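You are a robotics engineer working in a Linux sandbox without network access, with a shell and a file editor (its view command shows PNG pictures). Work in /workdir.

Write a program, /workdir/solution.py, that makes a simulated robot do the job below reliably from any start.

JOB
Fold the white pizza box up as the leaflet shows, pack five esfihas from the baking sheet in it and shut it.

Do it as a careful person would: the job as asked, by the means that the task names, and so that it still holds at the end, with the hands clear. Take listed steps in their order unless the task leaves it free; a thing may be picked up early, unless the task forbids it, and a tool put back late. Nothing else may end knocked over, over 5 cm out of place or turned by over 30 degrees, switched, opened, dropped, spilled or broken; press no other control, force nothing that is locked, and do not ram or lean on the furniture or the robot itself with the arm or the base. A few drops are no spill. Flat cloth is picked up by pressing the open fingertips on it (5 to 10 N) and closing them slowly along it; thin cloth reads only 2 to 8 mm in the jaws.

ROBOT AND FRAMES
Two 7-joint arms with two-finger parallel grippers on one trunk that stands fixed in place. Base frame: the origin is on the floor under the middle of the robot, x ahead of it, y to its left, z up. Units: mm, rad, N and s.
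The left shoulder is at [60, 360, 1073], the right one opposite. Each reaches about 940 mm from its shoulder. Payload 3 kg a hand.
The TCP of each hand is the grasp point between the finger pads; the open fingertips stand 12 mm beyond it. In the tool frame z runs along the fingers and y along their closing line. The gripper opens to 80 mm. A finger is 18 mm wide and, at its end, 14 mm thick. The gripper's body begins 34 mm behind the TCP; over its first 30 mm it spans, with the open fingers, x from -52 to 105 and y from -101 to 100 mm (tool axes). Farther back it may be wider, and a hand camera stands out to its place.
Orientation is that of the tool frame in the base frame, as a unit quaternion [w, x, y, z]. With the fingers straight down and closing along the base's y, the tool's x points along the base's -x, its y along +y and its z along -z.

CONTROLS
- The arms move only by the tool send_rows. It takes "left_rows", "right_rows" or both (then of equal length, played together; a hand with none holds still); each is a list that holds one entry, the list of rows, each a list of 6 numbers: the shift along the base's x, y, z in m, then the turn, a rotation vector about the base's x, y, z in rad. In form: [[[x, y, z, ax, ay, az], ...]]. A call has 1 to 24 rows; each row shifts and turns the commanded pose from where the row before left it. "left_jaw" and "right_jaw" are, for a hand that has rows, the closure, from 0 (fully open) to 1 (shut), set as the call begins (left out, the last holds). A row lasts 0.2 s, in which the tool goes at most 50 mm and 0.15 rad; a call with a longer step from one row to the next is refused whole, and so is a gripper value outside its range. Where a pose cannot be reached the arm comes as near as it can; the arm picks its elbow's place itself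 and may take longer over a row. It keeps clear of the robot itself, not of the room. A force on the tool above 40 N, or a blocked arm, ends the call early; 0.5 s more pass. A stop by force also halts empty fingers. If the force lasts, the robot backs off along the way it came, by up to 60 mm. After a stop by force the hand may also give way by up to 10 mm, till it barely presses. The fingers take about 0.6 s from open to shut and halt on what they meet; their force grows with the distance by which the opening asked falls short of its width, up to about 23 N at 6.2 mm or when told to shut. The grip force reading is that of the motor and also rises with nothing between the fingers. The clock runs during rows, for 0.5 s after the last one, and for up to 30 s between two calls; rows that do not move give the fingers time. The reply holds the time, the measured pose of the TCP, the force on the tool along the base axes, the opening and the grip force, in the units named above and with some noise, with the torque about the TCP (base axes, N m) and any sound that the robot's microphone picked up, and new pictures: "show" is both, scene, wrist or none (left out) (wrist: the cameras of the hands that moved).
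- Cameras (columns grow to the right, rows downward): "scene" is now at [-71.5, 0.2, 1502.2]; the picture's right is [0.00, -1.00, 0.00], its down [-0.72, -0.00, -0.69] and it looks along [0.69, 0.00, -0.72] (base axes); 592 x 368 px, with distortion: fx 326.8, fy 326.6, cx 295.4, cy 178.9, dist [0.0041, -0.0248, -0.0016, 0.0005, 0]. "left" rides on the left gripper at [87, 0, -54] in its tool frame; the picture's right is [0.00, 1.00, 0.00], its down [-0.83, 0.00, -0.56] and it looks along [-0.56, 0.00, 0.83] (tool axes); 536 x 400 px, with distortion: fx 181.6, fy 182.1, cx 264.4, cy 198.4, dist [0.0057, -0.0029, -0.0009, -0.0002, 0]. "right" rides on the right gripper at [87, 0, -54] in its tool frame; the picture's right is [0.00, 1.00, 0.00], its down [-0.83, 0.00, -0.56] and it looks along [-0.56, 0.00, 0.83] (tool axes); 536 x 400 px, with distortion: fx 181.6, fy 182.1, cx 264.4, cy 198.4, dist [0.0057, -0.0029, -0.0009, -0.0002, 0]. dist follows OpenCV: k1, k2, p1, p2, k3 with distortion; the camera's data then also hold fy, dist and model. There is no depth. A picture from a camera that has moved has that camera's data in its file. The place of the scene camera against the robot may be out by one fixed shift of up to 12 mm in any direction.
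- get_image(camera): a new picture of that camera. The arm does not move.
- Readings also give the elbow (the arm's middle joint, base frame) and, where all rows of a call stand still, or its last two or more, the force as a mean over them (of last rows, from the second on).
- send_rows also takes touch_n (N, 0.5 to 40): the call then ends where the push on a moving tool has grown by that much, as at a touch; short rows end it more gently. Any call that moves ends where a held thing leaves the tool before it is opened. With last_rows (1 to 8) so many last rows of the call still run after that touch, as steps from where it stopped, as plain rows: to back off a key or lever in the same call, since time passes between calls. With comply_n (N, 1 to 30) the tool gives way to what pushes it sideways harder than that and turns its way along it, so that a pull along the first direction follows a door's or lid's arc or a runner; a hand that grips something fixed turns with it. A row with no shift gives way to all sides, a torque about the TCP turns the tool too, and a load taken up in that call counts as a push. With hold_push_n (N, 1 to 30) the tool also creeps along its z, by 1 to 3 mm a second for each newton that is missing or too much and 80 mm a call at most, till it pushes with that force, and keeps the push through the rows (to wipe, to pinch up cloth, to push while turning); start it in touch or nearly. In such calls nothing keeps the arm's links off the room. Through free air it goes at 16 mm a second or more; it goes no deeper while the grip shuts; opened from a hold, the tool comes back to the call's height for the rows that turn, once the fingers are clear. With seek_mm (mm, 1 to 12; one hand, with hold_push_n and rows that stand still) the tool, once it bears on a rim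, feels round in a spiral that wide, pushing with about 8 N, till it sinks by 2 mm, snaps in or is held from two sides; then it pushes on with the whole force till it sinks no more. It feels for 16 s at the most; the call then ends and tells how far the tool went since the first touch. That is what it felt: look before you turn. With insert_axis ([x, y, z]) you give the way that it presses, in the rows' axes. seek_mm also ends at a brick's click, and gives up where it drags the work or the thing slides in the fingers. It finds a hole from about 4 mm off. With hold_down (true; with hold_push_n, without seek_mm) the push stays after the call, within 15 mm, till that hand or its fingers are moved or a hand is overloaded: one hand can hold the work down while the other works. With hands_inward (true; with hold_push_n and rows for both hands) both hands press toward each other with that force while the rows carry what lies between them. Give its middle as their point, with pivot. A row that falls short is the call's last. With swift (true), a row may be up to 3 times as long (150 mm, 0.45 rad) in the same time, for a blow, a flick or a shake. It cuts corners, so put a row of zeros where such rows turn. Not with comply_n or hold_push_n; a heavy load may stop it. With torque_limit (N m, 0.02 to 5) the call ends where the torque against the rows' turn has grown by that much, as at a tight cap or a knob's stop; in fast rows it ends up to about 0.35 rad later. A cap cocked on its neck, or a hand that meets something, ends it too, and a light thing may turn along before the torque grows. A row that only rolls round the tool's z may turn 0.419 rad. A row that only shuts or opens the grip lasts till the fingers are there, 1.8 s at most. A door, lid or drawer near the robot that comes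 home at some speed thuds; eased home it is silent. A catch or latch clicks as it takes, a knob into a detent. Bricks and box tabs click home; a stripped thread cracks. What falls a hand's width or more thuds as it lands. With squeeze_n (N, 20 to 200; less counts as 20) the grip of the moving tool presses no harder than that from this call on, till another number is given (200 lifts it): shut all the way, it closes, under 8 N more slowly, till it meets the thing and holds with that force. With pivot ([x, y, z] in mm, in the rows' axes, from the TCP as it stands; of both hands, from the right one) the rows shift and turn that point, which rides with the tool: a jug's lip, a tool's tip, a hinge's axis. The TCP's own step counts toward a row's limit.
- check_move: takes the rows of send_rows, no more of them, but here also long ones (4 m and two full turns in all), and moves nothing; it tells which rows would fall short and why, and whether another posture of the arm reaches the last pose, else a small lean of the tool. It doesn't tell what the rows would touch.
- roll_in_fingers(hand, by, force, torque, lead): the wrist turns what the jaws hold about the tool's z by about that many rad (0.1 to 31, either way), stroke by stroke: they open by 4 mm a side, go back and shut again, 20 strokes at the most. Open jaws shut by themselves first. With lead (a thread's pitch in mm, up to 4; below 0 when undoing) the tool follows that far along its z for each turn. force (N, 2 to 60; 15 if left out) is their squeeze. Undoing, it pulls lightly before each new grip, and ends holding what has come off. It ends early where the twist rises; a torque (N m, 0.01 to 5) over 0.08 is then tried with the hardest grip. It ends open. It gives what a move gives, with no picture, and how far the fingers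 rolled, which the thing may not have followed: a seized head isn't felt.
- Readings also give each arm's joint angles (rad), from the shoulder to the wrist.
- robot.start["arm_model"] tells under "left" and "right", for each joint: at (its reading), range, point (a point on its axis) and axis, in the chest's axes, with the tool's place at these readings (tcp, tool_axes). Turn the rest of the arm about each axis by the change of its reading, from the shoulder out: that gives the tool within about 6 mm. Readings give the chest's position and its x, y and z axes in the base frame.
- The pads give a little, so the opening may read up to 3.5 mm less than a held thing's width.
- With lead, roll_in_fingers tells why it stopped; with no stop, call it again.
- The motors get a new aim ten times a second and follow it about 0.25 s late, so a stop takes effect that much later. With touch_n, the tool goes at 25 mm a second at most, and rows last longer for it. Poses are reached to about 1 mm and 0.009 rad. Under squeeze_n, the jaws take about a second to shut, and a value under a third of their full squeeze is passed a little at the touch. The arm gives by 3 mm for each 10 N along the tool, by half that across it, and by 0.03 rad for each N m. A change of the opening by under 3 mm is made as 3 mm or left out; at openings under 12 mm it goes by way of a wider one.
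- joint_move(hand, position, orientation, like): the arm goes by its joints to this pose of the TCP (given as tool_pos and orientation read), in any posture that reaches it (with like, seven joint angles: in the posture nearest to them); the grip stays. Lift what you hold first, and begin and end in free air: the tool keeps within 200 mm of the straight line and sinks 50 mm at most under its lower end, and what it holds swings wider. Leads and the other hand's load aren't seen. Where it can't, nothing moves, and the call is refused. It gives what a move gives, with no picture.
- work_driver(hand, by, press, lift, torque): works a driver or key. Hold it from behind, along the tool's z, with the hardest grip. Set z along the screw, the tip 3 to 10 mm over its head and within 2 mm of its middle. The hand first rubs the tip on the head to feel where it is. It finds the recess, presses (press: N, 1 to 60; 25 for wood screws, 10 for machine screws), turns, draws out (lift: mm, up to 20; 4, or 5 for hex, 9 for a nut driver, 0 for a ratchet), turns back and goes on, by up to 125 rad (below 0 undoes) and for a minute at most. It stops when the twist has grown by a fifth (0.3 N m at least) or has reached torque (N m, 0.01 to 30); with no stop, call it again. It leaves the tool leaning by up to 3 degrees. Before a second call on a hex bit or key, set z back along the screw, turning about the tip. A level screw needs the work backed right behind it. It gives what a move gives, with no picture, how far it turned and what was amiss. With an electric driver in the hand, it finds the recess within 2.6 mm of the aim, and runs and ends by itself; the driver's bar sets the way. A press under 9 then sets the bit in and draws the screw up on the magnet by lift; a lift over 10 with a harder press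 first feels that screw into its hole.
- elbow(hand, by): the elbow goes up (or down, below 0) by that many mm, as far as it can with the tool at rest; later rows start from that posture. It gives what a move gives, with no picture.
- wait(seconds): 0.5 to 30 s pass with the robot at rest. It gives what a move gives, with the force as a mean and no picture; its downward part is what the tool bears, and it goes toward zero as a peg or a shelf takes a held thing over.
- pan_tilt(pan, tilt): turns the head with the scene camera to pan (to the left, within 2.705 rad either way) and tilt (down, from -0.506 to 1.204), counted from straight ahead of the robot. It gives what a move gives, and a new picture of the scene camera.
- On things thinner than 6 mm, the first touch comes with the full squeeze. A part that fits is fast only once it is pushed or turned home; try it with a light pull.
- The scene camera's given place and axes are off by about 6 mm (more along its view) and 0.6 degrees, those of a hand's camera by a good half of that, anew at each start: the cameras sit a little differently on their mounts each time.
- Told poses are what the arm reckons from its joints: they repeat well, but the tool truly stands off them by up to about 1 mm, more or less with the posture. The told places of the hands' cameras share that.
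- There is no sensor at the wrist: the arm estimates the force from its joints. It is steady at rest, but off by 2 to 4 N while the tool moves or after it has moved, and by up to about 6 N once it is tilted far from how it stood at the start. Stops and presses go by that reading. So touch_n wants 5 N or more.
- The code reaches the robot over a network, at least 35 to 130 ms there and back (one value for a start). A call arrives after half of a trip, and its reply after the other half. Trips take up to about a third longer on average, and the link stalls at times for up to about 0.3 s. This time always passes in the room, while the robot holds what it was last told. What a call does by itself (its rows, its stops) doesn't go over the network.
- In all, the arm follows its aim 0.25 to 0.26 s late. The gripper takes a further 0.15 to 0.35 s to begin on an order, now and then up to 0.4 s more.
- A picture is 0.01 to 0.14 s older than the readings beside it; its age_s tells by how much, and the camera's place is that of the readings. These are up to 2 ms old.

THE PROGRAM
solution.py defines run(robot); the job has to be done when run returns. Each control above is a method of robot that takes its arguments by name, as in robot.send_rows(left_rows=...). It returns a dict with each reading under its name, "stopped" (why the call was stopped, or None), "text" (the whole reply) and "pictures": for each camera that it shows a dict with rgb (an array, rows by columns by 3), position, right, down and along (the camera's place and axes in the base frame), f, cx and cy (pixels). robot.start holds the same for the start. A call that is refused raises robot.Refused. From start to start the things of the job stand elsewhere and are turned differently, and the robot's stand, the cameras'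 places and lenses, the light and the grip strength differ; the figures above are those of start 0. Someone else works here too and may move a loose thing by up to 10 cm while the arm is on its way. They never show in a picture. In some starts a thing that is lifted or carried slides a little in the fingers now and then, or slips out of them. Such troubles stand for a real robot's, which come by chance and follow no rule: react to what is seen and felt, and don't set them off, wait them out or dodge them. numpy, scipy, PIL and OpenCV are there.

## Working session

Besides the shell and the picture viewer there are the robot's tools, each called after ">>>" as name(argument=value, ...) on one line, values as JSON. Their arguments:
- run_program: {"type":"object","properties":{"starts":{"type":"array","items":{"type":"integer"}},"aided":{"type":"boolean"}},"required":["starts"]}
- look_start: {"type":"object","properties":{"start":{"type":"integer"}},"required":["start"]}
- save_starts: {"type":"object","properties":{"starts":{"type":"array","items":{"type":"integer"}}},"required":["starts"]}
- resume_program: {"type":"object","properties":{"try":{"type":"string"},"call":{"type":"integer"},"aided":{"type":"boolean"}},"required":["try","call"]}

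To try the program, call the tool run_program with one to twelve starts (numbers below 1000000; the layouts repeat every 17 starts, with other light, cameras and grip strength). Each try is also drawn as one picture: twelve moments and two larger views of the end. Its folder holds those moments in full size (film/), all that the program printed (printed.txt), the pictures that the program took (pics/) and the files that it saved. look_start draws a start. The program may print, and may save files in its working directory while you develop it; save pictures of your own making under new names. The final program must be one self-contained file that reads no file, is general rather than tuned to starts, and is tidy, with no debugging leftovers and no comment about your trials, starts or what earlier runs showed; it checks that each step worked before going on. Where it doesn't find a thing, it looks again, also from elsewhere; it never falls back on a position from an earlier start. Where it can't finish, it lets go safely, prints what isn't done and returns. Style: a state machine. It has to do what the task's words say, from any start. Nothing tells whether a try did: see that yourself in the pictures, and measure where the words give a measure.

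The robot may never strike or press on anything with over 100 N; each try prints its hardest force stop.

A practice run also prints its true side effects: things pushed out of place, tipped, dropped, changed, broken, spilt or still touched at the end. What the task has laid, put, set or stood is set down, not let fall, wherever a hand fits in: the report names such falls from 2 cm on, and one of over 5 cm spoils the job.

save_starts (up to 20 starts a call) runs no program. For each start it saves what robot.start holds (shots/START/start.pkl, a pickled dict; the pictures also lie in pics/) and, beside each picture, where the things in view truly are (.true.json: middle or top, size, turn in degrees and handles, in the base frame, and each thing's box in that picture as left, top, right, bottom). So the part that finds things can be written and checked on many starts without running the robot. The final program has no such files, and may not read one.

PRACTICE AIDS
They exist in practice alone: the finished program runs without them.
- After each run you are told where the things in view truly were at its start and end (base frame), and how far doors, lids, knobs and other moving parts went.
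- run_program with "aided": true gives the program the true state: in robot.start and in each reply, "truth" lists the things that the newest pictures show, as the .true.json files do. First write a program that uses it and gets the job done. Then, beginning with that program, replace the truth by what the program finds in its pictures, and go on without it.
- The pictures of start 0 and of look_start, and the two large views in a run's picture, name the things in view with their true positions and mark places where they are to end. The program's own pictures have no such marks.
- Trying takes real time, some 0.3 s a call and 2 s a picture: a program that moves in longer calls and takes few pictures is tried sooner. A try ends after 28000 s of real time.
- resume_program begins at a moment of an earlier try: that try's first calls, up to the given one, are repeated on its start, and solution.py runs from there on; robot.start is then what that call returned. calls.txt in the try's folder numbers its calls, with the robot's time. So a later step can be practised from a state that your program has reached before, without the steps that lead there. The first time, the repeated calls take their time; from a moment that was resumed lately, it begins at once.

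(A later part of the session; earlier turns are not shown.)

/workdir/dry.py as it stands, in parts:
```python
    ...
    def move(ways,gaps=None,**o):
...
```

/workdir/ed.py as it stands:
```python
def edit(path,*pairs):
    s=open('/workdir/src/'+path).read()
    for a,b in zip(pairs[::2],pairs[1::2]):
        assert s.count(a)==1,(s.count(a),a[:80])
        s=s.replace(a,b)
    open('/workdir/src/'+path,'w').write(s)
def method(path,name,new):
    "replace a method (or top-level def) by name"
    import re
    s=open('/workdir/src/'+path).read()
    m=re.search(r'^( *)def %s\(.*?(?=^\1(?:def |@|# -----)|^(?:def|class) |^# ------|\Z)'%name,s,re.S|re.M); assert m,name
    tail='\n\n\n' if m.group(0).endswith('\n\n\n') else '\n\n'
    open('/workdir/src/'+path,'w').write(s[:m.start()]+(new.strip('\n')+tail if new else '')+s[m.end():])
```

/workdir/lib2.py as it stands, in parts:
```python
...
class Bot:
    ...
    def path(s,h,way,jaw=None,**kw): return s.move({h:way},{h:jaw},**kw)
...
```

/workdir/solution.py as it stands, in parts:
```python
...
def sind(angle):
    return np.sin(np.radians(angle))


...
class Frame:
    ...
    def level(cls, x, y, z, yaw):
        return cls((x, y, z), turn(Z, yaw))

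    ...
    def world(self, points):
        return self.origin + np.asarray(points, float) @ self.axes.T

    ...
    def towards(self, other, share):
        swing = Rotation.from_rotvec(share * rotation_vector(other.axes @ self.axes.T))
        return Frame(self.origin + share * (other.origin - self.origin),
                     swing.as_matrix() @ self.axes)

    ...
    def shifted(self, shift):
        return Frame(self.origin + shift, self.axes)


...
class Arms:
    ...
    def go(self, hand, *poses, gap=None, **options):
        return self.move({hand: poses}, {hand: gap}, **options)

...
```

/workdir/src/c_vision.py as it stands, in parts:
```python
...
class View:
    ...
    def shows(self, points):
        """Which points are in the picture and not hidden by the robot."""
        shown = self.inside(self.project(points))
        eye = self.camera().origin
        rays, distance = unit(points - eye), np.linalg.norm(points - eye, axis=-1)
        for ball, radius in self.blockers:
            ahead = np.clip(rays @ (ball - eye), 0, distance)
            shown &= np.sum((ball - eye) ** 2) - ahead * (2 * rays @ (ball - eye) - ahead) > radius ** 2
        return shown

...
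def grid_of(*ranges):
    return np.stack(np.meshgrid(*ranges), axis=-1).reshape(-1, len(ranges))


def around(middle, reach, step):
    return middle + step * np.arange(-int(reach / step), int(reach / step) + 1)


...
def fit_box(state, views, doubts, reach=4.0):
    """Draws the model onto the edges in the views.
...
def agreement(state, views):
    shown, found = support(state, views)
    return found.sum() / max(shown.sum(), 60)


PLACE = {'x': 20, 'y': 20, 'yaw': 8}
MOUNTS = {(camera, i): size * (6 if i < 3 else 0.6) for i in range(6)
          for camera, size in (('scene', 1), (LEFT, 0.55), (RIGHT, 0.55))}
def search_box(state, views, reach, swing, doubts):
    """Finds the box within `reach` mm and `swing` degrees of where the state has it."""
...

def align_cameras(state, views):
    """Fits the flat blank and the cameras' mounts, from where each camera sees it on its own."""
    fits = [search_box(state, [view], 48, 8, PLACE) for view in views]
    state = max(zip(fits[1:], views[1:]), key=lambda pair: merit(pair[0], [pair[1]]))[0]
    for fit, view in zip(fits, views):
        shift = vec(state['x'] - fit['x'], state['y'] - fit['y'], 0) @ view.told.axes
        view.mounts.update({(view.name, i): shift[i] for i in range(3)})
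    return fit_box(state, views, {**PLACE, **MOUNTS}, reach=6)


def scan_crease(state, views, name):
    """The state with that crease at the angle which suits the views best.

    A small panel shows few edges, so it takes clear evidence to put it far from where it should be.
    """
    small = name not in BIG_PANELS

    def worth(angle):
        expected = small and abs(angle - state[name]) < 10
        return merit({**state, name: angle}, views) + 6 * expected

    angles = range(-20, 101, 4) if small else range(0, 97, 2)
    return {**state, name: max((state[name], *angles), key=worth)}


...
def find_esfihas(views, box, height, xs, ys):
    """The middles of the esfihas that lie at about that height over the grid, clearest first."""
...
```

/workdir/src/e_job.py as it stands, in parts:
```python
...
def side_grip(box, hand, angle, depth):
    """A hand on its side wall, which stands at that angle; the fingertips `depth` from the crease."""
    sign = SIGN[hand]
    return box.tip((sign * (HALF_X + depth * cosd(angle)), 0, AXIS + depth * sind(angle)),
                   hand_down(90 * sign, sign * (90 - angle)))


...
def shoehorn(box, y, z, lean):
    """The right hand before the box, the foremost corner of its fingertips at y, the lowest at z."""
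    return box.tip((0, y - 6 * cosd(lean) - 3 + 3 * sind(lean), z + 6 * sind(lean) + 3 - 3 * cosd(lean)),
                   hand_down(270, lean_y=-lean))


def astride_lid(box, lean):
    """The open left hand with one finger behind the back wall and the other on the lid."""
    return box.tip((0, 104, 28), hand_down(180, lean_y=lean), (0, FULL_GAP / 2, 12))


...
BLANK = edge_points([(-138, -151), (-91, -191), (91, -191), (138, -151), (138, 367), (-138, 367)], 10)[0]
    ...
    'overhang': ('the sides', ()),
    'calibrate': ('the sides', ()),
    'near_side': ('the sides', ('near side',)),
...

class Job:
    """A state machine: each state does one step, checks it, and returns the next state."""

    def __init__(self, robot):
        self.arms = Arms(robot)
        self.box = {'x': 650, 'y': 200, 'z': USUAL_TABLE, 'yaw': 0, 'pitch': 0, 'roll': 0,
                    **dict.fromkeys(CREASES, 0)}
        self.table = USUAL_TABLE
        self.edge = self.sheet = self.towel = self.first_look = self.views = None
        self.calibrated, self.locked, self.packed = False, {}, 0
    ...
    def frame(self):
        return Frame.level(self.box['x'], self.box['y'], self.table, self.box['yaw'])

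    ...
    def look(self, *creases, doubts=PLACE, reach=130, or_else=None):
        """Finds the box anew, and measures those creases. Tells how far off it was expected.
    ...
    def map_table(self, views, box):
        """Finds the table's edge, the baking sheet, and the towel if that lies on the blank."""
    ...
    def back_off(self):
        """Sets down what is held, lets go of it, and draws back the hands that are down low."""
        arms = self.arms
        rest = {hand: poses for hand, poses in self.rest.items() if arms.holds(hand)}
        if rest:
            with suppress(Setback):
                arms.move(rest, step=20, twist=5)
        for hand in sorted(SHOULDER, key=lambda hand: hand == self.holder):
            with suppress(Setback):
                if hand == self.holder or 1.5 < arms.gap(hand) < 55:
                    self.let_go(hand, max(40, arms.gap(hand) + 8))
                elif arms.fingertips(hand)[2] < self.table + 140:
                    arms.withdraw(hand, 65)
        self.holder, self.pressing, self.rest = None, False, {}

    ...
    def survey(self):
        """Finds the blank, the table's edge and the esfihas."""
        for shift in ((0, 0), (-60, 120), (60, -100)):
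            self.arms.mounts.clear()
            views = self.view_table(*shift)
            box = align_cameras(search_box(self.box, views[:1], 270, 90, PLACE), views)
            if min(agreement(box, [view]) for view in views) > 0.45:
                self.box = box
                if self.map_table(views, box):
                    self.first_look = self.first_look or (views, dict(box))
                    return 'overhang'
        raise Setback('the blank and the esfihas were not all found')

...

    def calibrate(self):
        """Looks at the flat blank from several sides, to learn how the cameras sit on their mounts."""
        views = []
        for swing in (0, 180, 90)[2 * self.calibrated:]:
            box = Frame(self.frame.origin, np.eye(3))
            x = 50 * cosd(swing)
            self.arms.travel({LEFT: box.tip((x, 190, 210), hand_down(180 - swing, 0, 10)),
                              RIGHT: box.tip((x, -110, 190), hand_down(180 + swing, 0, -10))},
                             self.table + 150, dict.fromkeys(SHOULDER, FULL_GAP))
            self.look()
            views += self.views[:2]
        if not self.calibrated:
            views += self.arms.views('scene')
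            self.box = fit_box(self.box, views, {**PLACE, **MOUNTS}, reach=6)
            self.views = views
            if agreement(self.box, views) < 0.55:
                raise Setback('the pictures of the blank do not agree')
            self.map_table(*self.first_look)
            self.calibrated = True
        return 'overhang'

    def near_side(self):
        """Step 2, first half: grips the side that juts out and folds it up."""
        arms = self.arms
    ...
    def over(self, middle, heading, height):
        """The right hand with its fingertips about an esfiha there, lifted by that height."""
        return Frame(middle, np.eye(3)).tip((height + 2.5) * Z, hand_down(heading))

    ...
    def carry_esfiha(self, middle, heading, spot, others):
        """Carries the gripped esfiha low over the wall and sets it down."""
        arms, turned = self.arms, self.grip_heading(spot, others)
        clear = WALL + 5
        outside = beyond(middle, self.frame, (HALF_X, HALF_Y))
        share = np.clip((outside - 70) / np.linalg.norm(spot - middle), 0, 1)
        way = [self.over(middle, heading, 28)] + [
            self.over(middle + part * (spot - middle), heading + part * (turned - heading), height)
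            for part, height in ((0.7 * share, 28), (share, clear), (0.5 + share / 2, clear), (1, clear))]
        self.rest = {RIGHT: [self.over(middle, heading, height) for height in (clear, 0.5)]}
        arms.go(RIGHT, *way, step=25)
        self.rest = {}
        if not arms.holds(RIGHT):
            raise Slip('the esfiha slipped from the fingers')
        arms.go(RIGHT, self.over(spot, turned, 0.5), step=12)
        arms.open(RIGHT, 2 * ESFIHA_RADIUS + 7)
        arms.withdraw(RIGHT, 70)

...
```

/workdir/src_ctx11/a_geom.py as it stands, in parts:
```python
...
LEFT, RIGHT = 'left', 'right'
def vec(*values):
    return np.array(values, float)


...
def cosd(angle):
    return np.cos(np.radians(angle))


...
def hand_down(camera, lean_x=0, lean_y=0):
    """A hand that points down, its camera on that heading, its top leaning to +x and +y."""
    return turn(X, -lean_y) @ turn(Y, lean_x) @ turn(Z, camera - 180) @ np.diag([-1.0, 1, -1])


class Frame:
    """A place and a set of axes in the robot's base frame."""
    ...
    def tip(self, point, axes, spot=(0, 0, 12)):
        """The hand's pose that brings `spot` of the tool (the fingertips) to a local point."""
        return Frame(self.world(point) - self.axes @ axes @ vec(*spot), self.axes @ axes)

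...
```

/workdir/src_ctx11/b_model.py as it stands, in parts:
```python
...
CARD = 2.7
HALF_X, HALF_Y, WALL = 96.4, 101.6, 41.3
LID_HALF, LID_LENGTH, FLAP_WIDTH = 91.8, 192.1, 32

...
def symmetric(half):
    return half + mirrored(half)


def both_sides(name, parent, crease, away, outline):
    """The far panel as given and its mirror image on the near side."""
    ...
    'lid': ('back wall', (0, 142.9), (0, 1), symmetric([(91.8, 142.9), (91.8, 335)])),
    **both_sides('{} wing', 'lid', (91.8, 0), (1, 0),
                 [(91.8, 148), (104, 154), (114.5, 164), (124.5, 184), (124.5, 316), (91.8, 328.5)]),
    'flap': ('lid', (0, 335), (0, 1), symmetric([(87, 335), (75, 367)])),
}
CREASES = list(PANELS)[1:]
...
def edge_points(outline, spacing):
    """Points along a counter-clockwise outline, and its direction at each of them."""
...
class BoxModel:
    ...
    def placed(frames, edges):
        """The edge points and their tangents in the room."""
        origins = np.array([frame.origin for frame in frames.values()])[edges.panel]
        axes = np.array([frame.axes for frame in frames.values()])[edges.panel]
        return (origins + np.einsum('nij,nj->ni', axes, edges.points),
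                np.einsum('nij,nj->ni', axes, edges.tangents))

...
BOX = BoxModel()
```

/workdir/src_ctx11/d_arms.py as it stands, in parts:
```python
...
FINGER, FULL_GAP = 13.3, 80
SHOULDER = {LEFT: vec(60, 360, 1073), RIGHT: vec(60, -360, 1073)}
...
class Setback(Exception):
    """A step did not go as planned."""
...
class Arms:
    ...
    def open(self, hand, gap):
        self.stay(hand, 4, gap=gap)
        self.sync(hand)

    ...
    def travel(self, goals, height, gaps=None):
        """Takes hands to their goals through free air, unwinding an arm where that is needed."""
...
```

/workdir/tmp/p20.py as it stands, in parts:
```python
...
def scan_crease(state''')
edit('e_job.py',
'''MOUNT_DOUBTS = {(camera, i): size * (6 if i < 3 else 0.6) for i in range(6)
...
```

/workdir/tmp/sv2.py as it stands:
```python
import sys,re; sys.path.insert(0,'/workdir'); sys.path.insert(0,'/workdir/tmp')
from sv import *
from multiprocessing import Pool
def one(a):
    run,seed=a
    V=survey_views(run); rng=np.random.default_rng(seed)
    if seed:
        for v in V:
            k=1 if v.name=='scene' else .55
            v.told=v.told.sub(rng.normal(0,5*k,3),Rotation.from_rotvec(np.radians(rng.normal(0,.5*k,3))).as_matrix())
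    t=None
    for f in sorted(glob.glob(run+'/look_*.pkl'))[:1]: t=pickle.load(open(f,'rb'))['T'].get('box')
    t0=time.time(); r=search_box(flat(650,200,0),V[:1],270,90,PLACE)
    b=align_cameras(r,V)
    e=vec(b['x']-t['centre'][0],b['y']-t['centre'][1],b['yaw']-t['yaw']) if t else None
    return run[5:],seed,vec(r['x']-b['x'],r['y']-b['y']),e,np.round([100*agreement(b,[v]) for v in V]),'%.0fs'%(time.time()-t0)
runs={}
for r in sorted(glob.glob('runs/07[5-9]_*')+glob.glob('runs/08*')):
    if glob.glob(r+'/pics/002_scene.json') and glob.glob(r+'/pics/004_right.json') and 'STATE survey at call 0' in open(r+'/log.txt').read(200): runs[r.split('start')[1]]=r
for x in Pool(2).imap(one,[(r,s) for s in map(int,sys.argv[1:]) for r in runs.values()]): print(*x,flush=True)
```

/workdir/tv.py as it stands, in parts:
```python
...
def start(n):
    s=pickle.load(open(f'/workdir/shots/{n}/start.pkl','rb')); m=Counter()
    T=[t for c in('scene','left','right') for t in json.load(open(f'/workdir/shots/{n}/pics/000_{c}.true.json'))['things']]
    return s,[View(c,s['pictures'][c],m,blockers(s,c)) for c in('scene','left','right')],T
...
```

```bash
cd /workdir && for r in runs/07[5-9]_* runs/080*; do [ -f $r/log.txt ] && grep -q "STATE survey at call 0" $r/log.txt && echo $r $(awk '/^MOUNTS/{exit} /^LOOK /{for(i=1;i<=NF;i++) if($i=="agr") printf "%s ", $(i+1)}' $r/log.txt | cut -c1-40) "| min later:" $(awk '/^MOUNTS/{p=1} p&&/^LOOK /{for(i=1;i<=NF;i++) if($i=="agr") print $(i+1)}' $r/log.txt | sort | head -4); done
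```

```text
runs/075_start102 0.65 0.83 0.46 0.67 | min later: 0.55 0.60 0.60 0.61
runs/075_start103 0.52 0.66 0.57 0.67 0.51 0.53 | min later: 0.34 0.42 0.44 0.45
runs/075_start105 0.52 0.80 0.62 0.85 0.65 0.46 | min later: 0.69 0.69 0.70 0.72
runs/075_start106 0.60 0.77 0.64 0.49 | min later: 0.47 0.52 0.55 0.56
runs/075_start107 0.65 0.77 0.64 0.64 | min later: 0.56 0.56 0.60 0.65
runs/075_start109 0.67 0.76 0.59 0.70 | min later: 0.48 0.49 0.49 0.52
runs/075_start110 0.72 0.84 0.86 0.77 0.71 0.67 | min later: 0.52 0.54 0.57 0.58
runs/075_start115 0.69 0.78 0.64 0.53 | min later: 0.49 0.49 0.50 0.51
runs/076_start103 0.50 0.59 0.53 0.50 | min later: 0.72 0.74
runs/077_start104 0.54 0.76 0.64 0.47 | min later: 0.64 0.67 0.68 0.69
runs/077_start105 0.49 | min later:
runs/077_start106 0.61 | min later:
runs/077_start107 0.63 0.77 0.62 0.67 | min later: 0.51 0.51 0.51 0.51
runs/077_start108 0.73 0.78 0.53 0.50 | min later: 0.52 0.55 0.56 0.57
runs/077_start109 0.68 0.76 0.58 0.69 | min later: 0.61 0.61 0.62 0.66
runs/077_start111 0.65 0.83 0.49 0.47 | min later: 0.49 0.56 0.58 0.61
runs/077_start113 0.73 0.76 0.67 0.44 | min later: 0.57 0.59 0.62 0.65
runs/077_start116 0.63 0.78 0.51 0.47 | min later: 0.50 0.51 0.51 0.52
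runs/077_start117 0.67 | min later:
runs/079_start104 0.55 0.75 0.63 0.48 | min later: 0.47 0.47 0.47 0.47
runs/079_start105 0.50 0.84 0.68 0.48 | min later: 0.47 0.49 0.53 0.53
runs/079_start106 0.60 0.81 0.65 0.48 | min later: 0.46 0.49 0.49 0.49
runs/079_start109 0.69 0.76 0.61 0.69 | min later: 0.52 0.54 0.57 0.57
runs/079_start112 0.76 0.79 0.59 0.63 | min later: 0.52 0.54 0.57 0.59
runs/079_start117 0.66 0.75 0.62 0.76 | min later: 0.50 0.51 0.56 0.56
runs/080_start122 0.64 0.73 0.75 0.49 | min later: 0.51 0.52 0.56 0.56
runs/080_start123 0.71 0.80 0.57 0.67 | min later: 0.52 0.54 0.57 0.57
runs/080_start130 0.71 0.79 0.67 0.49 | min later: 0.50 0.51 0.52 0.53
runs/080_start131 0.46 0.48 0.43 0.17 0.45 0.50 0.47 0.18 | min later:
runs/080_start132 0.74 0.83 0.68 0.59 | min later: 0.48 0.51 0.51 0.52
runs/080_start134 0.77 0.81 0.64 0.53 | min later: 0.48 0.54 0.55 0.57
runs/080_start135 0.71 0.77 0.59 0.56 | min later: 0.48 0.50 0.51 0.55
runs/080_start154 0.47 0.65 0.66 0.41 | min later: 0.68 0.73 0.77 0.79
```

```bash
cd /workdir && cat > tmp/p21.py <<'E'
import sys,re; sys.path.insert(0,'/workdir')
from ed import *
s=open('/workdir/src/c_vision.py').read()
a=s.index('def align_cameras'); b=s.index('def scan_crease')
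s=s[:a]+'''def align_cameras(state, views):
    """Fits the flat blank and the cameras' mounts, from where each view shows it on its own.

    Gives None unless all the views agree in the end.
    """
    fits = [search_box(state, [view], 48, 8, PLACE) for view in views]
    state = {**state, **{name: np.median([fit[name] for fit in fits]) for name in PLACE}}
    for camera in {view.name for view in views}:
        shift = np.median([vec(state['x'] - fit['x'], state['y'] - fit['y'], 0) @ view.told.axes
                           for fit, view in zip(fits, views) if view.name == camera], axis=0)
        views[0].mounts.update({(camera, i): shift[i] for i in range(3)})
    state = fit_box(state, views, {**PLACE, **MOUNTS}, reach=6)
    return state if all(agreement(state, [view]) > 0.42 for view in views) else None


'''+s[b:]
open('/workdir/src/c_vision.py','w').write(s)
edit('e_job.py',"if min(agreement(box, [view]) for view in views) > 0.45:","if box:")
method('e_job.py','calibrate','''
    def calibrate(self):
        """Finds the dragged blank. The first time, views from several sides fix the cameras' mounts."""
        def watch(swing):
            box, x = Frame(self.frame.origin, np.eye(3)), 50 * cosd(swing)
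            self.arms.travel({LEFT: box.tip((x, 190, 210), hand_down(180 - swing, 0, 10)),
                              RIGHT: box.tip((x, -110, 190), hand_down(180 + swing, 0, -10))},
                             self.table + 150, dict.fromkeys(SHOULDER, FULL_GAP))

        watch(90 if self.calibrated else 0)
        self.look()
        if not self.calibrated:
            views = self.views[:2]
            for swing in (180, 90):
                watch(swing)
                views += self.arms.views(LEFT, RIGHT)
            box = align_cameras(self.box, views + self.arms.views('scene'))
            if not box:
                raise Setback('the pictures of the blank do not agree')
            self.box, self.views, self.calibrated = box, views, True
            self.map_table(*self.first_look)
        return 'overhang'
''')
E
python3 tmp/p21.py && cat > tmp/sv4.py <<'E'
import sys; sys.path.insert(0,'/workdir')
from tv import *
from multiprocessing import Pool
def one(f):
    d=look(f)
    if d['tag']!='cal' or len(d['V'])<6: return
    V=d['V']; m=V[0].mounts; old=vec(*[m[c,i] for c in(LEFT,RIGHT) for i in range(6)]); t=d['T']['box']
    rng=np.random.default_rng(int(f[14:17])); e=rng.normal(0,6,3)*(1,1,.3)
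    for v in V[:2]+V[-1:]:
        for i in range(3): m[v.name,i]+=(e@v.told.axes)[i]
    b=align_cameras({**d['box'],'x':d['box']['x']+e[0],'y':d['box']['y']+e[1]},V); new=vec(*[m[c,i] for c in(LEFT,RIGHT) for i in range(6)])
    return f[5:17],e,new-old,b and vec(b['x']-t['centre'][0],b['y']-t['centre'][1]),b and np.round([100*agreement(b,[v]) for v in V])
for r in Pool(2).map(one,sorted(glob.glob('runs/080*/look_0[2-5]*.pkl')+glob.glob('runs/079*/look_0[2-5]*.pkl')),1):
    if r: print(*r)
E
python3 tmp/sv4.py; sed -i 's/    e=vec(b\[.x.\]-t/    if not b: return run,seed,"NONE"\n&/' tmp/sv2.py; python3 tmp/sv2.py 0 3 > tmp/sv2.out; grep -c . tmp/sv2.out; grep NONE tmp/sv2.out; head -23 tmp/sv2.out | cut -d']' -f2 | tr '\n' ' '
```

```text
079_start104 [ 3.4  3.4 -1.1] [-0.4 -0.  -0.  -0.   0.1  0.  -0.1 -0.1 -0.  -0.   0.   0. ] [-0.4 -0.2] [78. 85. 67. 78. 70. 74. 91.]
079_start105 [-0.4  7.5  3.6] [-0.2 -0.1 -0.1 -0.   0.   0.   0.   0.  -0.   0.  -0.  -0. ] [-0.3 -0.1] [80. 91. 78. 78. 74. 84. 88.]
079_start106 [5.3 1.9 0.9] [-0.1  0.   0.   0.   0.  -0.   0.1  0.1 -0.   0.  -0.   0. ] [-0.4  0.2] [76. 90. 72. 80. 71. 82. 91.]
079_start109 [5.  6.7 0. ] [-0.1  0.2  0.1  0.   0.   0.   0.1  0.1  0.   0.  -0.  -0. ] [-0.2  1.4] [84. 80. 71. 78. 71. 76. 88.]
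079_start112 [-8.   5.6 -1. ] [-0.1  0.1  0.1  0.   0.   0.   0.2  0.1  0.   0.  -0.  -0. ] [-0.4 -0.8] [82. 80. 69. 71. 72. 71. 87.]
079_start117 [-0.   5.4 -2.4] [-0.2  0.1  0.   0.   0.   0.   0.  -0.   0.  -0.  -0.  -0. ] [-0.1 -0.6] [86. 85. 80. 79. 79. 82. 94.]
080_start122 [-10.8  -2.8   0. ] [ 0.  -0.1 -0.  -0.   0.  -0.  -0.1 -0.1 -0.1 -0.   0.  -0. ] [ 0.2 -0.6] [81. 91. 76. 79. 79. 83. 94.]
080_start123 [-5.9 -2.2  2.3] [-0.1 -0.1 -0.  -0.   0.   0.  -0.   0.1 -0.   0.   0.   0. ] [-0.8 -0.4] [79. 92. 68. 78. 76. 82. 92.]
080_start130 [ 1.4  5.7 -1.3] [-0.4  0.  -0.   0.   0.   0.  -0.1 -0.1 -0.  -0.   0.  -0. ] [-1.2 -0.5] [83. 78. 72. 75. 73. 71. 85.]
080_start132 [ 1.7  1.3 -3. ] [-0.1  0.1  0.1  0.   0.   0.   0.  -0.  -0.  -0.  -0.  -0. ] [-0.1  0. ] [75. 90. 78. 77. 76. 83. 94.]
080_start134 [ 6.3 -0.2  0.7] [ 0.1 -0.   0.  -0.  -0.  -0.  -0.  -0.1 -0.  -0.  -0.   0. ] [0.  0.7] [81. 91. 76. 81. 78. 84. 92.]
080_start135 [ 2.   2.2 -0.3] [-0.1  0.  -0.   0.   0.   0.   0.   0.   0.   0.  -0.   0. ] [-1.1  0.6] [77. 80. 70. 72. 73. 75. 91.]
080_start154 [ 5.4 -2.4  0.3] [ 0.1 -0.1 -0.  -0.  -0.  -0.  -0.2 -0.4 -0.  -0.1  0.  -0. ] [ 0.9 -0.5] [66. 80. 81. 72. 64. 71. 85.]
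46
 [ 3.7  0.7 -0.2  [-5.9  0.4  0.8  [-0.4 -6.6 -0.6  [-4.4 -3.8 -0.3  [-4.1  0.4  0.5  [ 0.7 -0.2 -0.3  [-2.8  0.1  0.1  [-3.3 -2.  -0.4  [-3.  -6.4  0.2  [-0.6 -2.6  0.2  [-1.9 -6.6  0.4  [-0.6 -2.7  0.5  [-1.  -3.3 -0.3  [-1.5 -2.4 -0.3  [ 0.2 -2.6  0.3  [-4.4 -3.9 -0.3  [-3.4 -2.7 -0.3  [-1.3 -1.7  0.5  [ 1.3 -2.2 -0.4  [-1.1 -2.5 -0.5  [ 0.5 -2.4 -0.3  [-3.   0.8  0.3  [-2.9 -7.2  0.5 
```

```bash
cd /workdir && awk 'length>100{print FILENAME":"FNR": "length": "$0}' src/[a-e]*.py; python3 -m pyflakes --version 2>/dev/null; cat ed.py
```

```text
src/b_model.py:43: 101:                  [(91.8, 148), (104, 154), (114.5, 164), (124.5, 184), (124.5, 316), (91.8, 328.5)]),
src/c_vision.py:67: 104:             shown &= np.sum((ball - eye) ** 2) - ahead * (2 * rays @ (ball - eye) - ahead) > radius ** 2
src/c_vision.py:79: 101:             strength = np.clip((np.linalg.norm(self.slope, axis=2) / self.level - 0.02) / 0.05, 0, 1)
src/c_vision.py:101: 102:         """Two masks: where the picture has the colours of an esfiha, and where those of its crust."""
src/c_vision.py:160: 102:     return [(view, edges, *BOX.placed(frames, edges)) for view, edges in seen if len(edges.panel) > 5]
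src/c_vision.py:396: 103:     """How far points lie outside (below zero: inside) a rectangle about the frame, seen from above."""
src/e_job.py:18: 102:     """A hand on its side wall, which stands at that angle; the fingertips `depth` from the crease."""
src/e_job.py:56: 104:     """The left hand on a wing that stands at that angle; `lid` is the frame of the flat blank's lid."""
src/e_job.py:64: 101:     """The right hand before the box, the foremost corner of its fingertips at y, the lowest at z."""
src/e_job.py:65: 105:     return box.tip((0, y - 6 * cosd(lean) - 3 + 3 * sind(lean), z + 6 * sind(lean) + 3 - 3 * cosd(lean)),
src/e_job.py:79: 105: BLANK = edge_points([(-138, -151), (-91, -191), (91, -191), (138, -151), (138, 367), (-138, 367)], 10)[0]
src/e_job.py:232: 105:         """The place at that x, from y = lowest on, to which the box can go without meeting the sheet."""
src/e_job.py:261: 101:         self.arms.travel({hand: box.tip((112 * sign, y, 90), upright)}, self.table + 100, {hand: 52})
src/e_job.py:449: 104:         """Finds the dragged blank. The first time, views from several sides fix the cameras' mounts."""
src/e_job.py:521: 101:             self.arms.go(RIGHT, *[side_grip(start.towards(goal, share).shifted(4 * Z), RIGHT, 55, 17)
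src/e_job.py:526: 104:         """Step 2, second half: lifts the blank by its near side, so that the far one can be gripped."""
src/e_job.py:549: 102:                     RIGHT: [side_grip(work.shifted(z * Z), RIGHT, near, 17) for z, _, near in stages]}
src/e_job.py:575: 101:             return crease.tip(33 * along + width * normal + (18 + up) * Z, hand_down(90 - 90 * sign))
src/e_job.py:675: 103:         """Step 5: one finger rolls the wall's top over while the other keeps the near side upright."""
src/e_job.py:693: 103:         for stage in ((-91, 62, 35), (-83, 59.5, 33), (-75, 55, 29), (-68, 48.5, 22), (-64, 40.5, 15)):
src/e_job.py:699: 105:                           (145, -7, -69, 41.5), (180, -7, -66, 41), (180, 0, -65, 40))], step=8, twist=7)
src/e_job.py:740: 103:         """Tips the tray to get a finger under the lid's end, and pushes the back wall past upright."""
src/e_job.py:877: 103:         """How far the open fingers about an esfiha stay from others, the sheet's rim and the walls."""
src/e_job.py:879: 103:         fingers = Frame.level(*middle, heading).world(grid_of([-9, 0, 9], np.r_[across, -across], [0]))
src/e_job.py:904: 101:         """Grips the esfiha that was seen there, gently. Returns its place and the hand's heading."""
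src/e_job.py:908: 108:         seen = find_esfihas([view], self.box, middle[2], around(middle[0], 60, 2), around(middle[1], 60, 2))
src/e_job.py:933: 106:             for part, height in ((0.7 * share, 28), (share, clear), (0.5 + share / 2, clear), (1, clear))]
src/e_job.py:948: 115:         seen = find_esfihas(self.views[1:2], self.box, self.table + CARD, around(x, 150, 2.5), around(y, 150, 2.5))
src/e_job.py:957: 107:             self.arms.travel({RIGHT: Frame(place, hand_down(180, 8))}, self.table + 150, {RIGHT: FULL_GAP})
src/e_job.py:977: 101:         free = [spot for spot in spots if all(np.linalg.norm(spot - place) > 14 for place in inside)]
src/e_job.py:978: 104:         astray = [place for place in inside if all(np.linalg.norm(spot - place) > 14 for spot in spots)]
src/e_job.py:997: 108:         """Step 9: the left hand brings the lid over, the right one stops the tray and tucks the flap in."""
src/e_job.py:1004: 101:                         ((207, 27), (207, 50), (207, 65), (207, 80), (207, 93), (170, 93), (115, 94),
src/e_job.py:1011: 101:             arms.move({LEFT: [astride_lid(box, lean)], RIGHT: [shoehorn(box, y, 47, 15)]}, twist=2.3)
def edit(path,*pairs):
    s=open('/workdir/src/'+path).read()
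    for a,b in zip(pairs[::2],pairs[1::2]):
        assert s.count(a)==1,(s.count(a),a[:80])
        s=s.replace(a,b)
    open('/workdir/src/'+path,'w').write(s)
def method(path,name,new):
    "replace a method (or top-level def) by name"
    import re
    s=open('/workdir/src/'+path).read()
    m=re.search(r'^( *)def %s\(.*?(?=^\1(?:def |@|# -----)|^(?:def|class) |^# ------|\Z)'%name,s,re.S|re.M); assert m,name
    tail='\n\n\n' if m.group(0).endswith('\n\n\n') else '\n\n'
    open('/workdir/src/'+path,'w').write(s[:m.start()]+(new.strip('\n')+tail if new else '')+s[m.end():])
```

```bash
cd /workdir && cat > tmp/p22.py <<'E'
import sys,re; sys.path.insert(0,'/workdir')
from ed import *
edit('b_model.py',
'''    **both_sides('{} wing', 'lid', (91.8, 0), (1, 0),
                 [(91.8, 148), (104, 154), (114.5, 164), (124.5, 184), (124.5, 316), (91.8, 328.5)]),
''','''    **both_sides('{} wing', 'lid', (91.8, 0), (1, 0),
                 [(91.8, 148), (104, 154), (114.5, 164), (124.5, 184), (124.5, 316),
                  (91.8, 328.5)]),
''')
edit('c_vision.py',
'''            ahead = np.clip(rays @ (ball - eye), 0, distance)
            shown &= np.sum((ball - eye) ** 2) - ahead * (2 * rays @ (ball - eye) - ahead) > radius ** 2
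''','''            offset = ball - eye
            ahead = np.clip(rays @ offset, 0, distance)
            shown &= offset @ offset - ahead * (2 * rays @ offset - ahead) > radius ** 2
''',
'''            strength = np.clip((np.linalg.norm(self.slope, axis=2) / self.level - 0.02) / 0.05, 0, 1)
''','''            contrast = np.linalg.norm(self.slope, axis=2) / self.level
            strength = np.clip((contrast - 0.02) / 0.05, 0, 1)
''',
'"""Two masks: where the picture has the colours of an esfiha, and where those of its crust."""',
'"""Two masks: where the picture has the colours of an esfiha, and those of its crust."""',
'''    return [(view, edges, *BOX.placed(frames, edges)) for view, edges in seen if len(edges.panel) > 5]
''','''    return [(view, edges, *BOX.placed(frames, edges))
            for view, edges in seen if len(edges.panel) > 5]
''',
'"""How far points lie outside (below zero: inside) a rectangle about the frame, seen from above."""',
'"""How far points lie outside (below zero: inside) a level rectangle about the frame."""')
edit('e_job.py',
'"""A hand on its side wall, which stands at that angle; the fingertips `depth` from the crease."""',
'"""A hand on its side wall at that angle, the fingertips `depth` from the crease."""',
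'''"""The left hand on a wing that stands at that angle; `lid` is the frame of the flat blank's lid."""''',
'''"""The left hand on a wing that stands at that angle; `lid` is the frame of the lid's panel."""''',
'''    """The right hand before the box, the foremost corner of its fingertips at y, the lowest at z."""
    return box.tip((0, y - 6 * cosd(lean) - 3 + 3 * sind(lean), z + 6 * sind(lean) + 3 - 3 * cosd(lean)),
                   hand_down(270, lean_y=-lean))
''','''    """The right hand before the box, its fingertips' foremost corner at y, the lowest at z."""
    ahead, below = 6 * cosd(lean) + 3 - 3 * sind(lean), 6 * sind(lean) + 3 - 3 * cosd(lean)
    return box.tip((0, y - ahead, z + below), hand_down(270, lean_y=-lean))
''',
"BLANK = edge_points([(-138, -151), (-91, -191), (91, -191), (138, -151), (138, 367), (-138, 367)], 10)[0]",
"BLANK = edge_points(symmetric([(91, -191), (138, -151), (138, 367)]), 10)[0]",
'"""The place at that x, from y = lowest on, to which the box can go without meeting the sheet."""',
'"""The first place at that x, from y = lowest on, that keeps the box off the sheet."""',
'''        self.arms.travel({hand: box.tip((112 * sign, y, 90), upright)}, self.table + 100, {hand: 52})
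''','''        self.arms.travel({hand: box.tip((112 * sign, y, 90), upright)}, self.table + 100,
                         {hand: 52})
''',
'''"""Finds the dragged blank. The first time, views from several sides fix the cameras' mounts."""''',
'''"""Finds the dragged blank; the first time, also how the cameras sit on their mounts."""''',
'''        with suppress(Setback):
            self.arms.go(RIGHT, *[side_grip(start.towards(goal, share).shifted(4 * Z), RIGHT, 55, 17)
                                  for share in np.linspace(0, 1, 4)], step=8, twist=3)
''','''        way = [start.towards(goal, share).shifted(4 * Z) for share in np.linspace(0, 1, 4)]
        with suppress(Setback):
            self.arms.go(RIGHT, *[side_grip(box, RIGHT, 55, 17) for box in way], step=8, twist=3)
''',
'"""Step 2, second half: lifts the blank by its near side, so that the far one can be gripped."""',
'"""Step 2, second half: lifts the blank by its near side, to grip and fold the far one."""',
'''                    RIGHT: [side_grip(work.shifted(z * Z), RIGHT, near, 17) for z, _, near in stages]}
''','''                    RIGHT: [side_grip(work.shifted(z * Z), RIGHT, near, 17)
                            for z, _, near in stages]}
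''',
'''            return crease.tip(33 * along + width * normal + (18 + up) * Z, hand_down(90 - 90 * sign))
''','''            return crease.tip(33 * along + width * normal + (18 + up) * Z,
                              hand_down(90 - 90 * sign))
''',
'''"""Step 5: one finger rolls the wall's top over while the other keeps the near side upright."""''',
'''"""Step 5: one finger rolls the wall's top over, the other keeps the near side upright."""''',
'''        for stage in ((-91, 62, 35), (-83, 59.5, 33), (-75, 55, 29), (-68, 48.5, 22), (-64, 40.5, 15)):
''','''        for stage in ((-91, 62, 35), (-83, 59.5, 33), (-75, 55, 29), (-68, 48.5, 22),
                      (-64, 40.5, 15)):
''',
'''                          (145, -7, -69, 41.5), (180, -7, -66, 41), (180, 0, -65, 40))], step=8, twist=7)
''','''                          (145, -7, -69, 41.5), (180, -7, -66, 41), (180, 0, -65, 40))],
                step=8, twist=7)
''',
'''"""Tips the tray to get a finger under the lid's end, and pushes the back wall past upright."""''',
'''"""Tips the tray to get a finger under the lid, and pushes the back wall past upright."""''',
'''        """How far the open fingers about an esfiha stay from others, the sheet's rim and the walls."""
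''','''        """How far the open fingers about an esfiha stay from others, the rim and the walls."""
''',
'''        fingers = Frame.level(*middle, heading).world(grid_of([-9, 0, 9], np.r_[across, -across], [0]))
''','''        pads = grid_of([-9, 0, 9], np.r_[across, -across], [0])
        fingers = Frame.level(*middle, heading).world(pads)
''',
'''"""Grips the esfiha that was seen there, gently. Returns its place and the hand's heading."""''',
'''"""Gently grips the esfiha that was seen there. Gives its place and the hand's heading."""''',
'''        seen = find_esfihas([view], self.box, middle[2], around(middle[0], 60, 2), around(middle[1], 60, 2))
''','''        seen = find_esfihas([view], self.box, middle[2], around(middle[0], 60, 2),
                            around(middle[1], 60, 2))
''',
'''        way = [self.over(middle, heading, 28)] + [
            self.over(middle + part * (spot - middle), heading + part * (turned - heading), height)
            for part, height in ((0.7 * share, 28), (share, clear), (0.5 + share / 2, clear), (1, clear))]
''','''        stages = ((0, 28), (0.7 * share, 28), (share, clear), (0.5 + share / 2, clear), (1, clear))
        way = [self.over(middle + part * (spot - middle), heading + part * (turned - heading), lift)
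               for part, lift in stages]
''',
'''        seen = find_esfihas(self.views[1:2], self.box, self.table + CARD, around(x, 150, 2.5), around(y, 150, 2.5))
''','''        seen = find_esfihas(self.views[1:2], self.box, self.table + CARD, around(x, 150, 2.5),
                            around(y, 150, 2.5))
''',
'''            self.arms.travel({RIGHT: Frame(place, hand_down(180, 8))}, self.table + 150, {RIGHT: FULL_GAP})
''','''            self.arms.travel({RIGHT: Frame(place, hand_down(180, 8))}, self.table + 150,
                             {RIGHT: FULL_GAP})
''',
'''        free = [spot for spot in spots if all(np.linalg.norm(spot - place) > 14 for place in inside)]
        astray = [place for place in inside if all(np.linalg.norm(spot - place) > 14 for spot in spots)]
''','''        free, astray = away_from(spots, inside), away_from(inside, spots)
''',
'''class Job:
''','''def away_from(points, others):
    return [point for point in points if all(np.linalg.norm(point - at) > 14 for at in others)]


class Job:
''',
'"""Step 9: the left hand brings the lid over, the right one stops the tray and tucks the flap in."""',
'"""Step 9: one hand brings the lid over, the other stops the tray and tucks the flap in."""',
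'''                        ((207, 27), (207, 50), (207, 65), (207, 80), (207, 93), (170, 93), (115, 94),
                         (112, 102), (110, 108))], step=30)
''','''                        ((207, 27), (207, 50), (207, 65), (207, 80), (207, 93), (170, 93),
                         (115, 94), (112, 102), (110, 108))], step=30)
''',
'''            arms.move({LEFT: [astride_lid(box, lean)], RIGHT: [shoehorn(box, y, 47, 15)]}, twist=2.3)
''','''            arms.move({LEFT: [astride_lid(box, lean)], RIGHT: [shoehorn(box, y, 47, 15)]},
                      twist=2.3)
''')
E
python3 tmp/p22.py; awk 'length>100{print FILENAME":"FNR": "length": "$0}' src/[a-e]*.py; ./build.sh final; python3 - <<'E'
import ast,re
s=open('/workdir/solution.py').read(); t=ast.parse(s)
names=[n.name for n in ast.walk(t) if isinstance(n,(ast.FunctionDef,ast.ClassDef))]+[x.id for n in t.body if isinstance(n,ast.Assign) for tt in n.targets for x in ast.walk(tt) if isinstance(x,ast.Name)]
print([n for n in set(names) if len(re.findall(r'\b%s\b'%n,s))<2])
exec(s); print(len(BLANK), BLANK[:2])
E
python3 dry.py 2>&1 | tail -20
```

```text
1882 solution.py
['FLAP_WIDTH']
161 [[  94.91666667 -187.66666667    0.        ]
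 [ 102.75       -181.            0.        ]]
3 [498. 275.   0.] [538. 295.  39.] [560. 245.   0.] [516. 195.   0.]
4 [498. 220.   0.] [538. 220.  45.] [560. 200.   0.] [516. 150.   0.]
5 [548. 255.   0.] [568. 240.  39.] [583. 200.   0.] [566. 160.   0.]
6 [548. 220.   0.] [568. 220.  45.] [583. 200.   0.] [566. 150.   0.]
7 [548. 250.   0.] [568. 260.  39.] [583. 200.   0.] [566. 165.   0.]
8 [548. 220.   0.] [568. 230.  45.] [583. 200.   0.] [566. 150.   0.]
9 [498. 220.   0.] [538. 220.  45.] [560. 200.   0.] [516. 150.   0.]
10 [548. 220.   0.] [568. 220.  45.] [583. 200.   0.] [566. 150.   0.]
11 [548. 220.   0.] [568. 220.  45.] [583. 200.   0.] [566. 150.   0.]
12 [548. 220.   0.] [568. 220.  45.] [583. 200.   0.] [566. 150.   0.]
13 [498. 220.   0.] [538. 220.  45.] [560. 200.   0.] [516. 150.   0.]
14 [548. 220.   0.] [568. 220.  45.] [583. 200.   0.] [566. 150.   0.]
15 [498. 255.   0.] [538. 250.  39.] [560. 200.   0.] [516. 165.   0.]
16 [498. 220.   0.] [538. 220.  45.] [560. 200.   0.] [516. 150.   0.]
near_side:489 r 5:11
far_ears:596>fold_ear:585 l 5:9 7:10
pack:1005>carry_esfiha:950 r 5:7 7:3
pack:1005 r 7:11
pack:1005>carry_esfiha:946 r 7:9
pack:1005>carry_esfiha:952 r 7:11
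```

```bash
cd /workdir && sed -i 's/^LID_HALF, LID_LENGTH, FLAP_WIDTH = 91.8, 192.1, 32/LID_HALF, LID_LENGTH = 91.8, 192.1/' src/b_model.py && ./build.sh final && cp solution.py tmp/final_v1.py
```

```text
1882 solution.py
```

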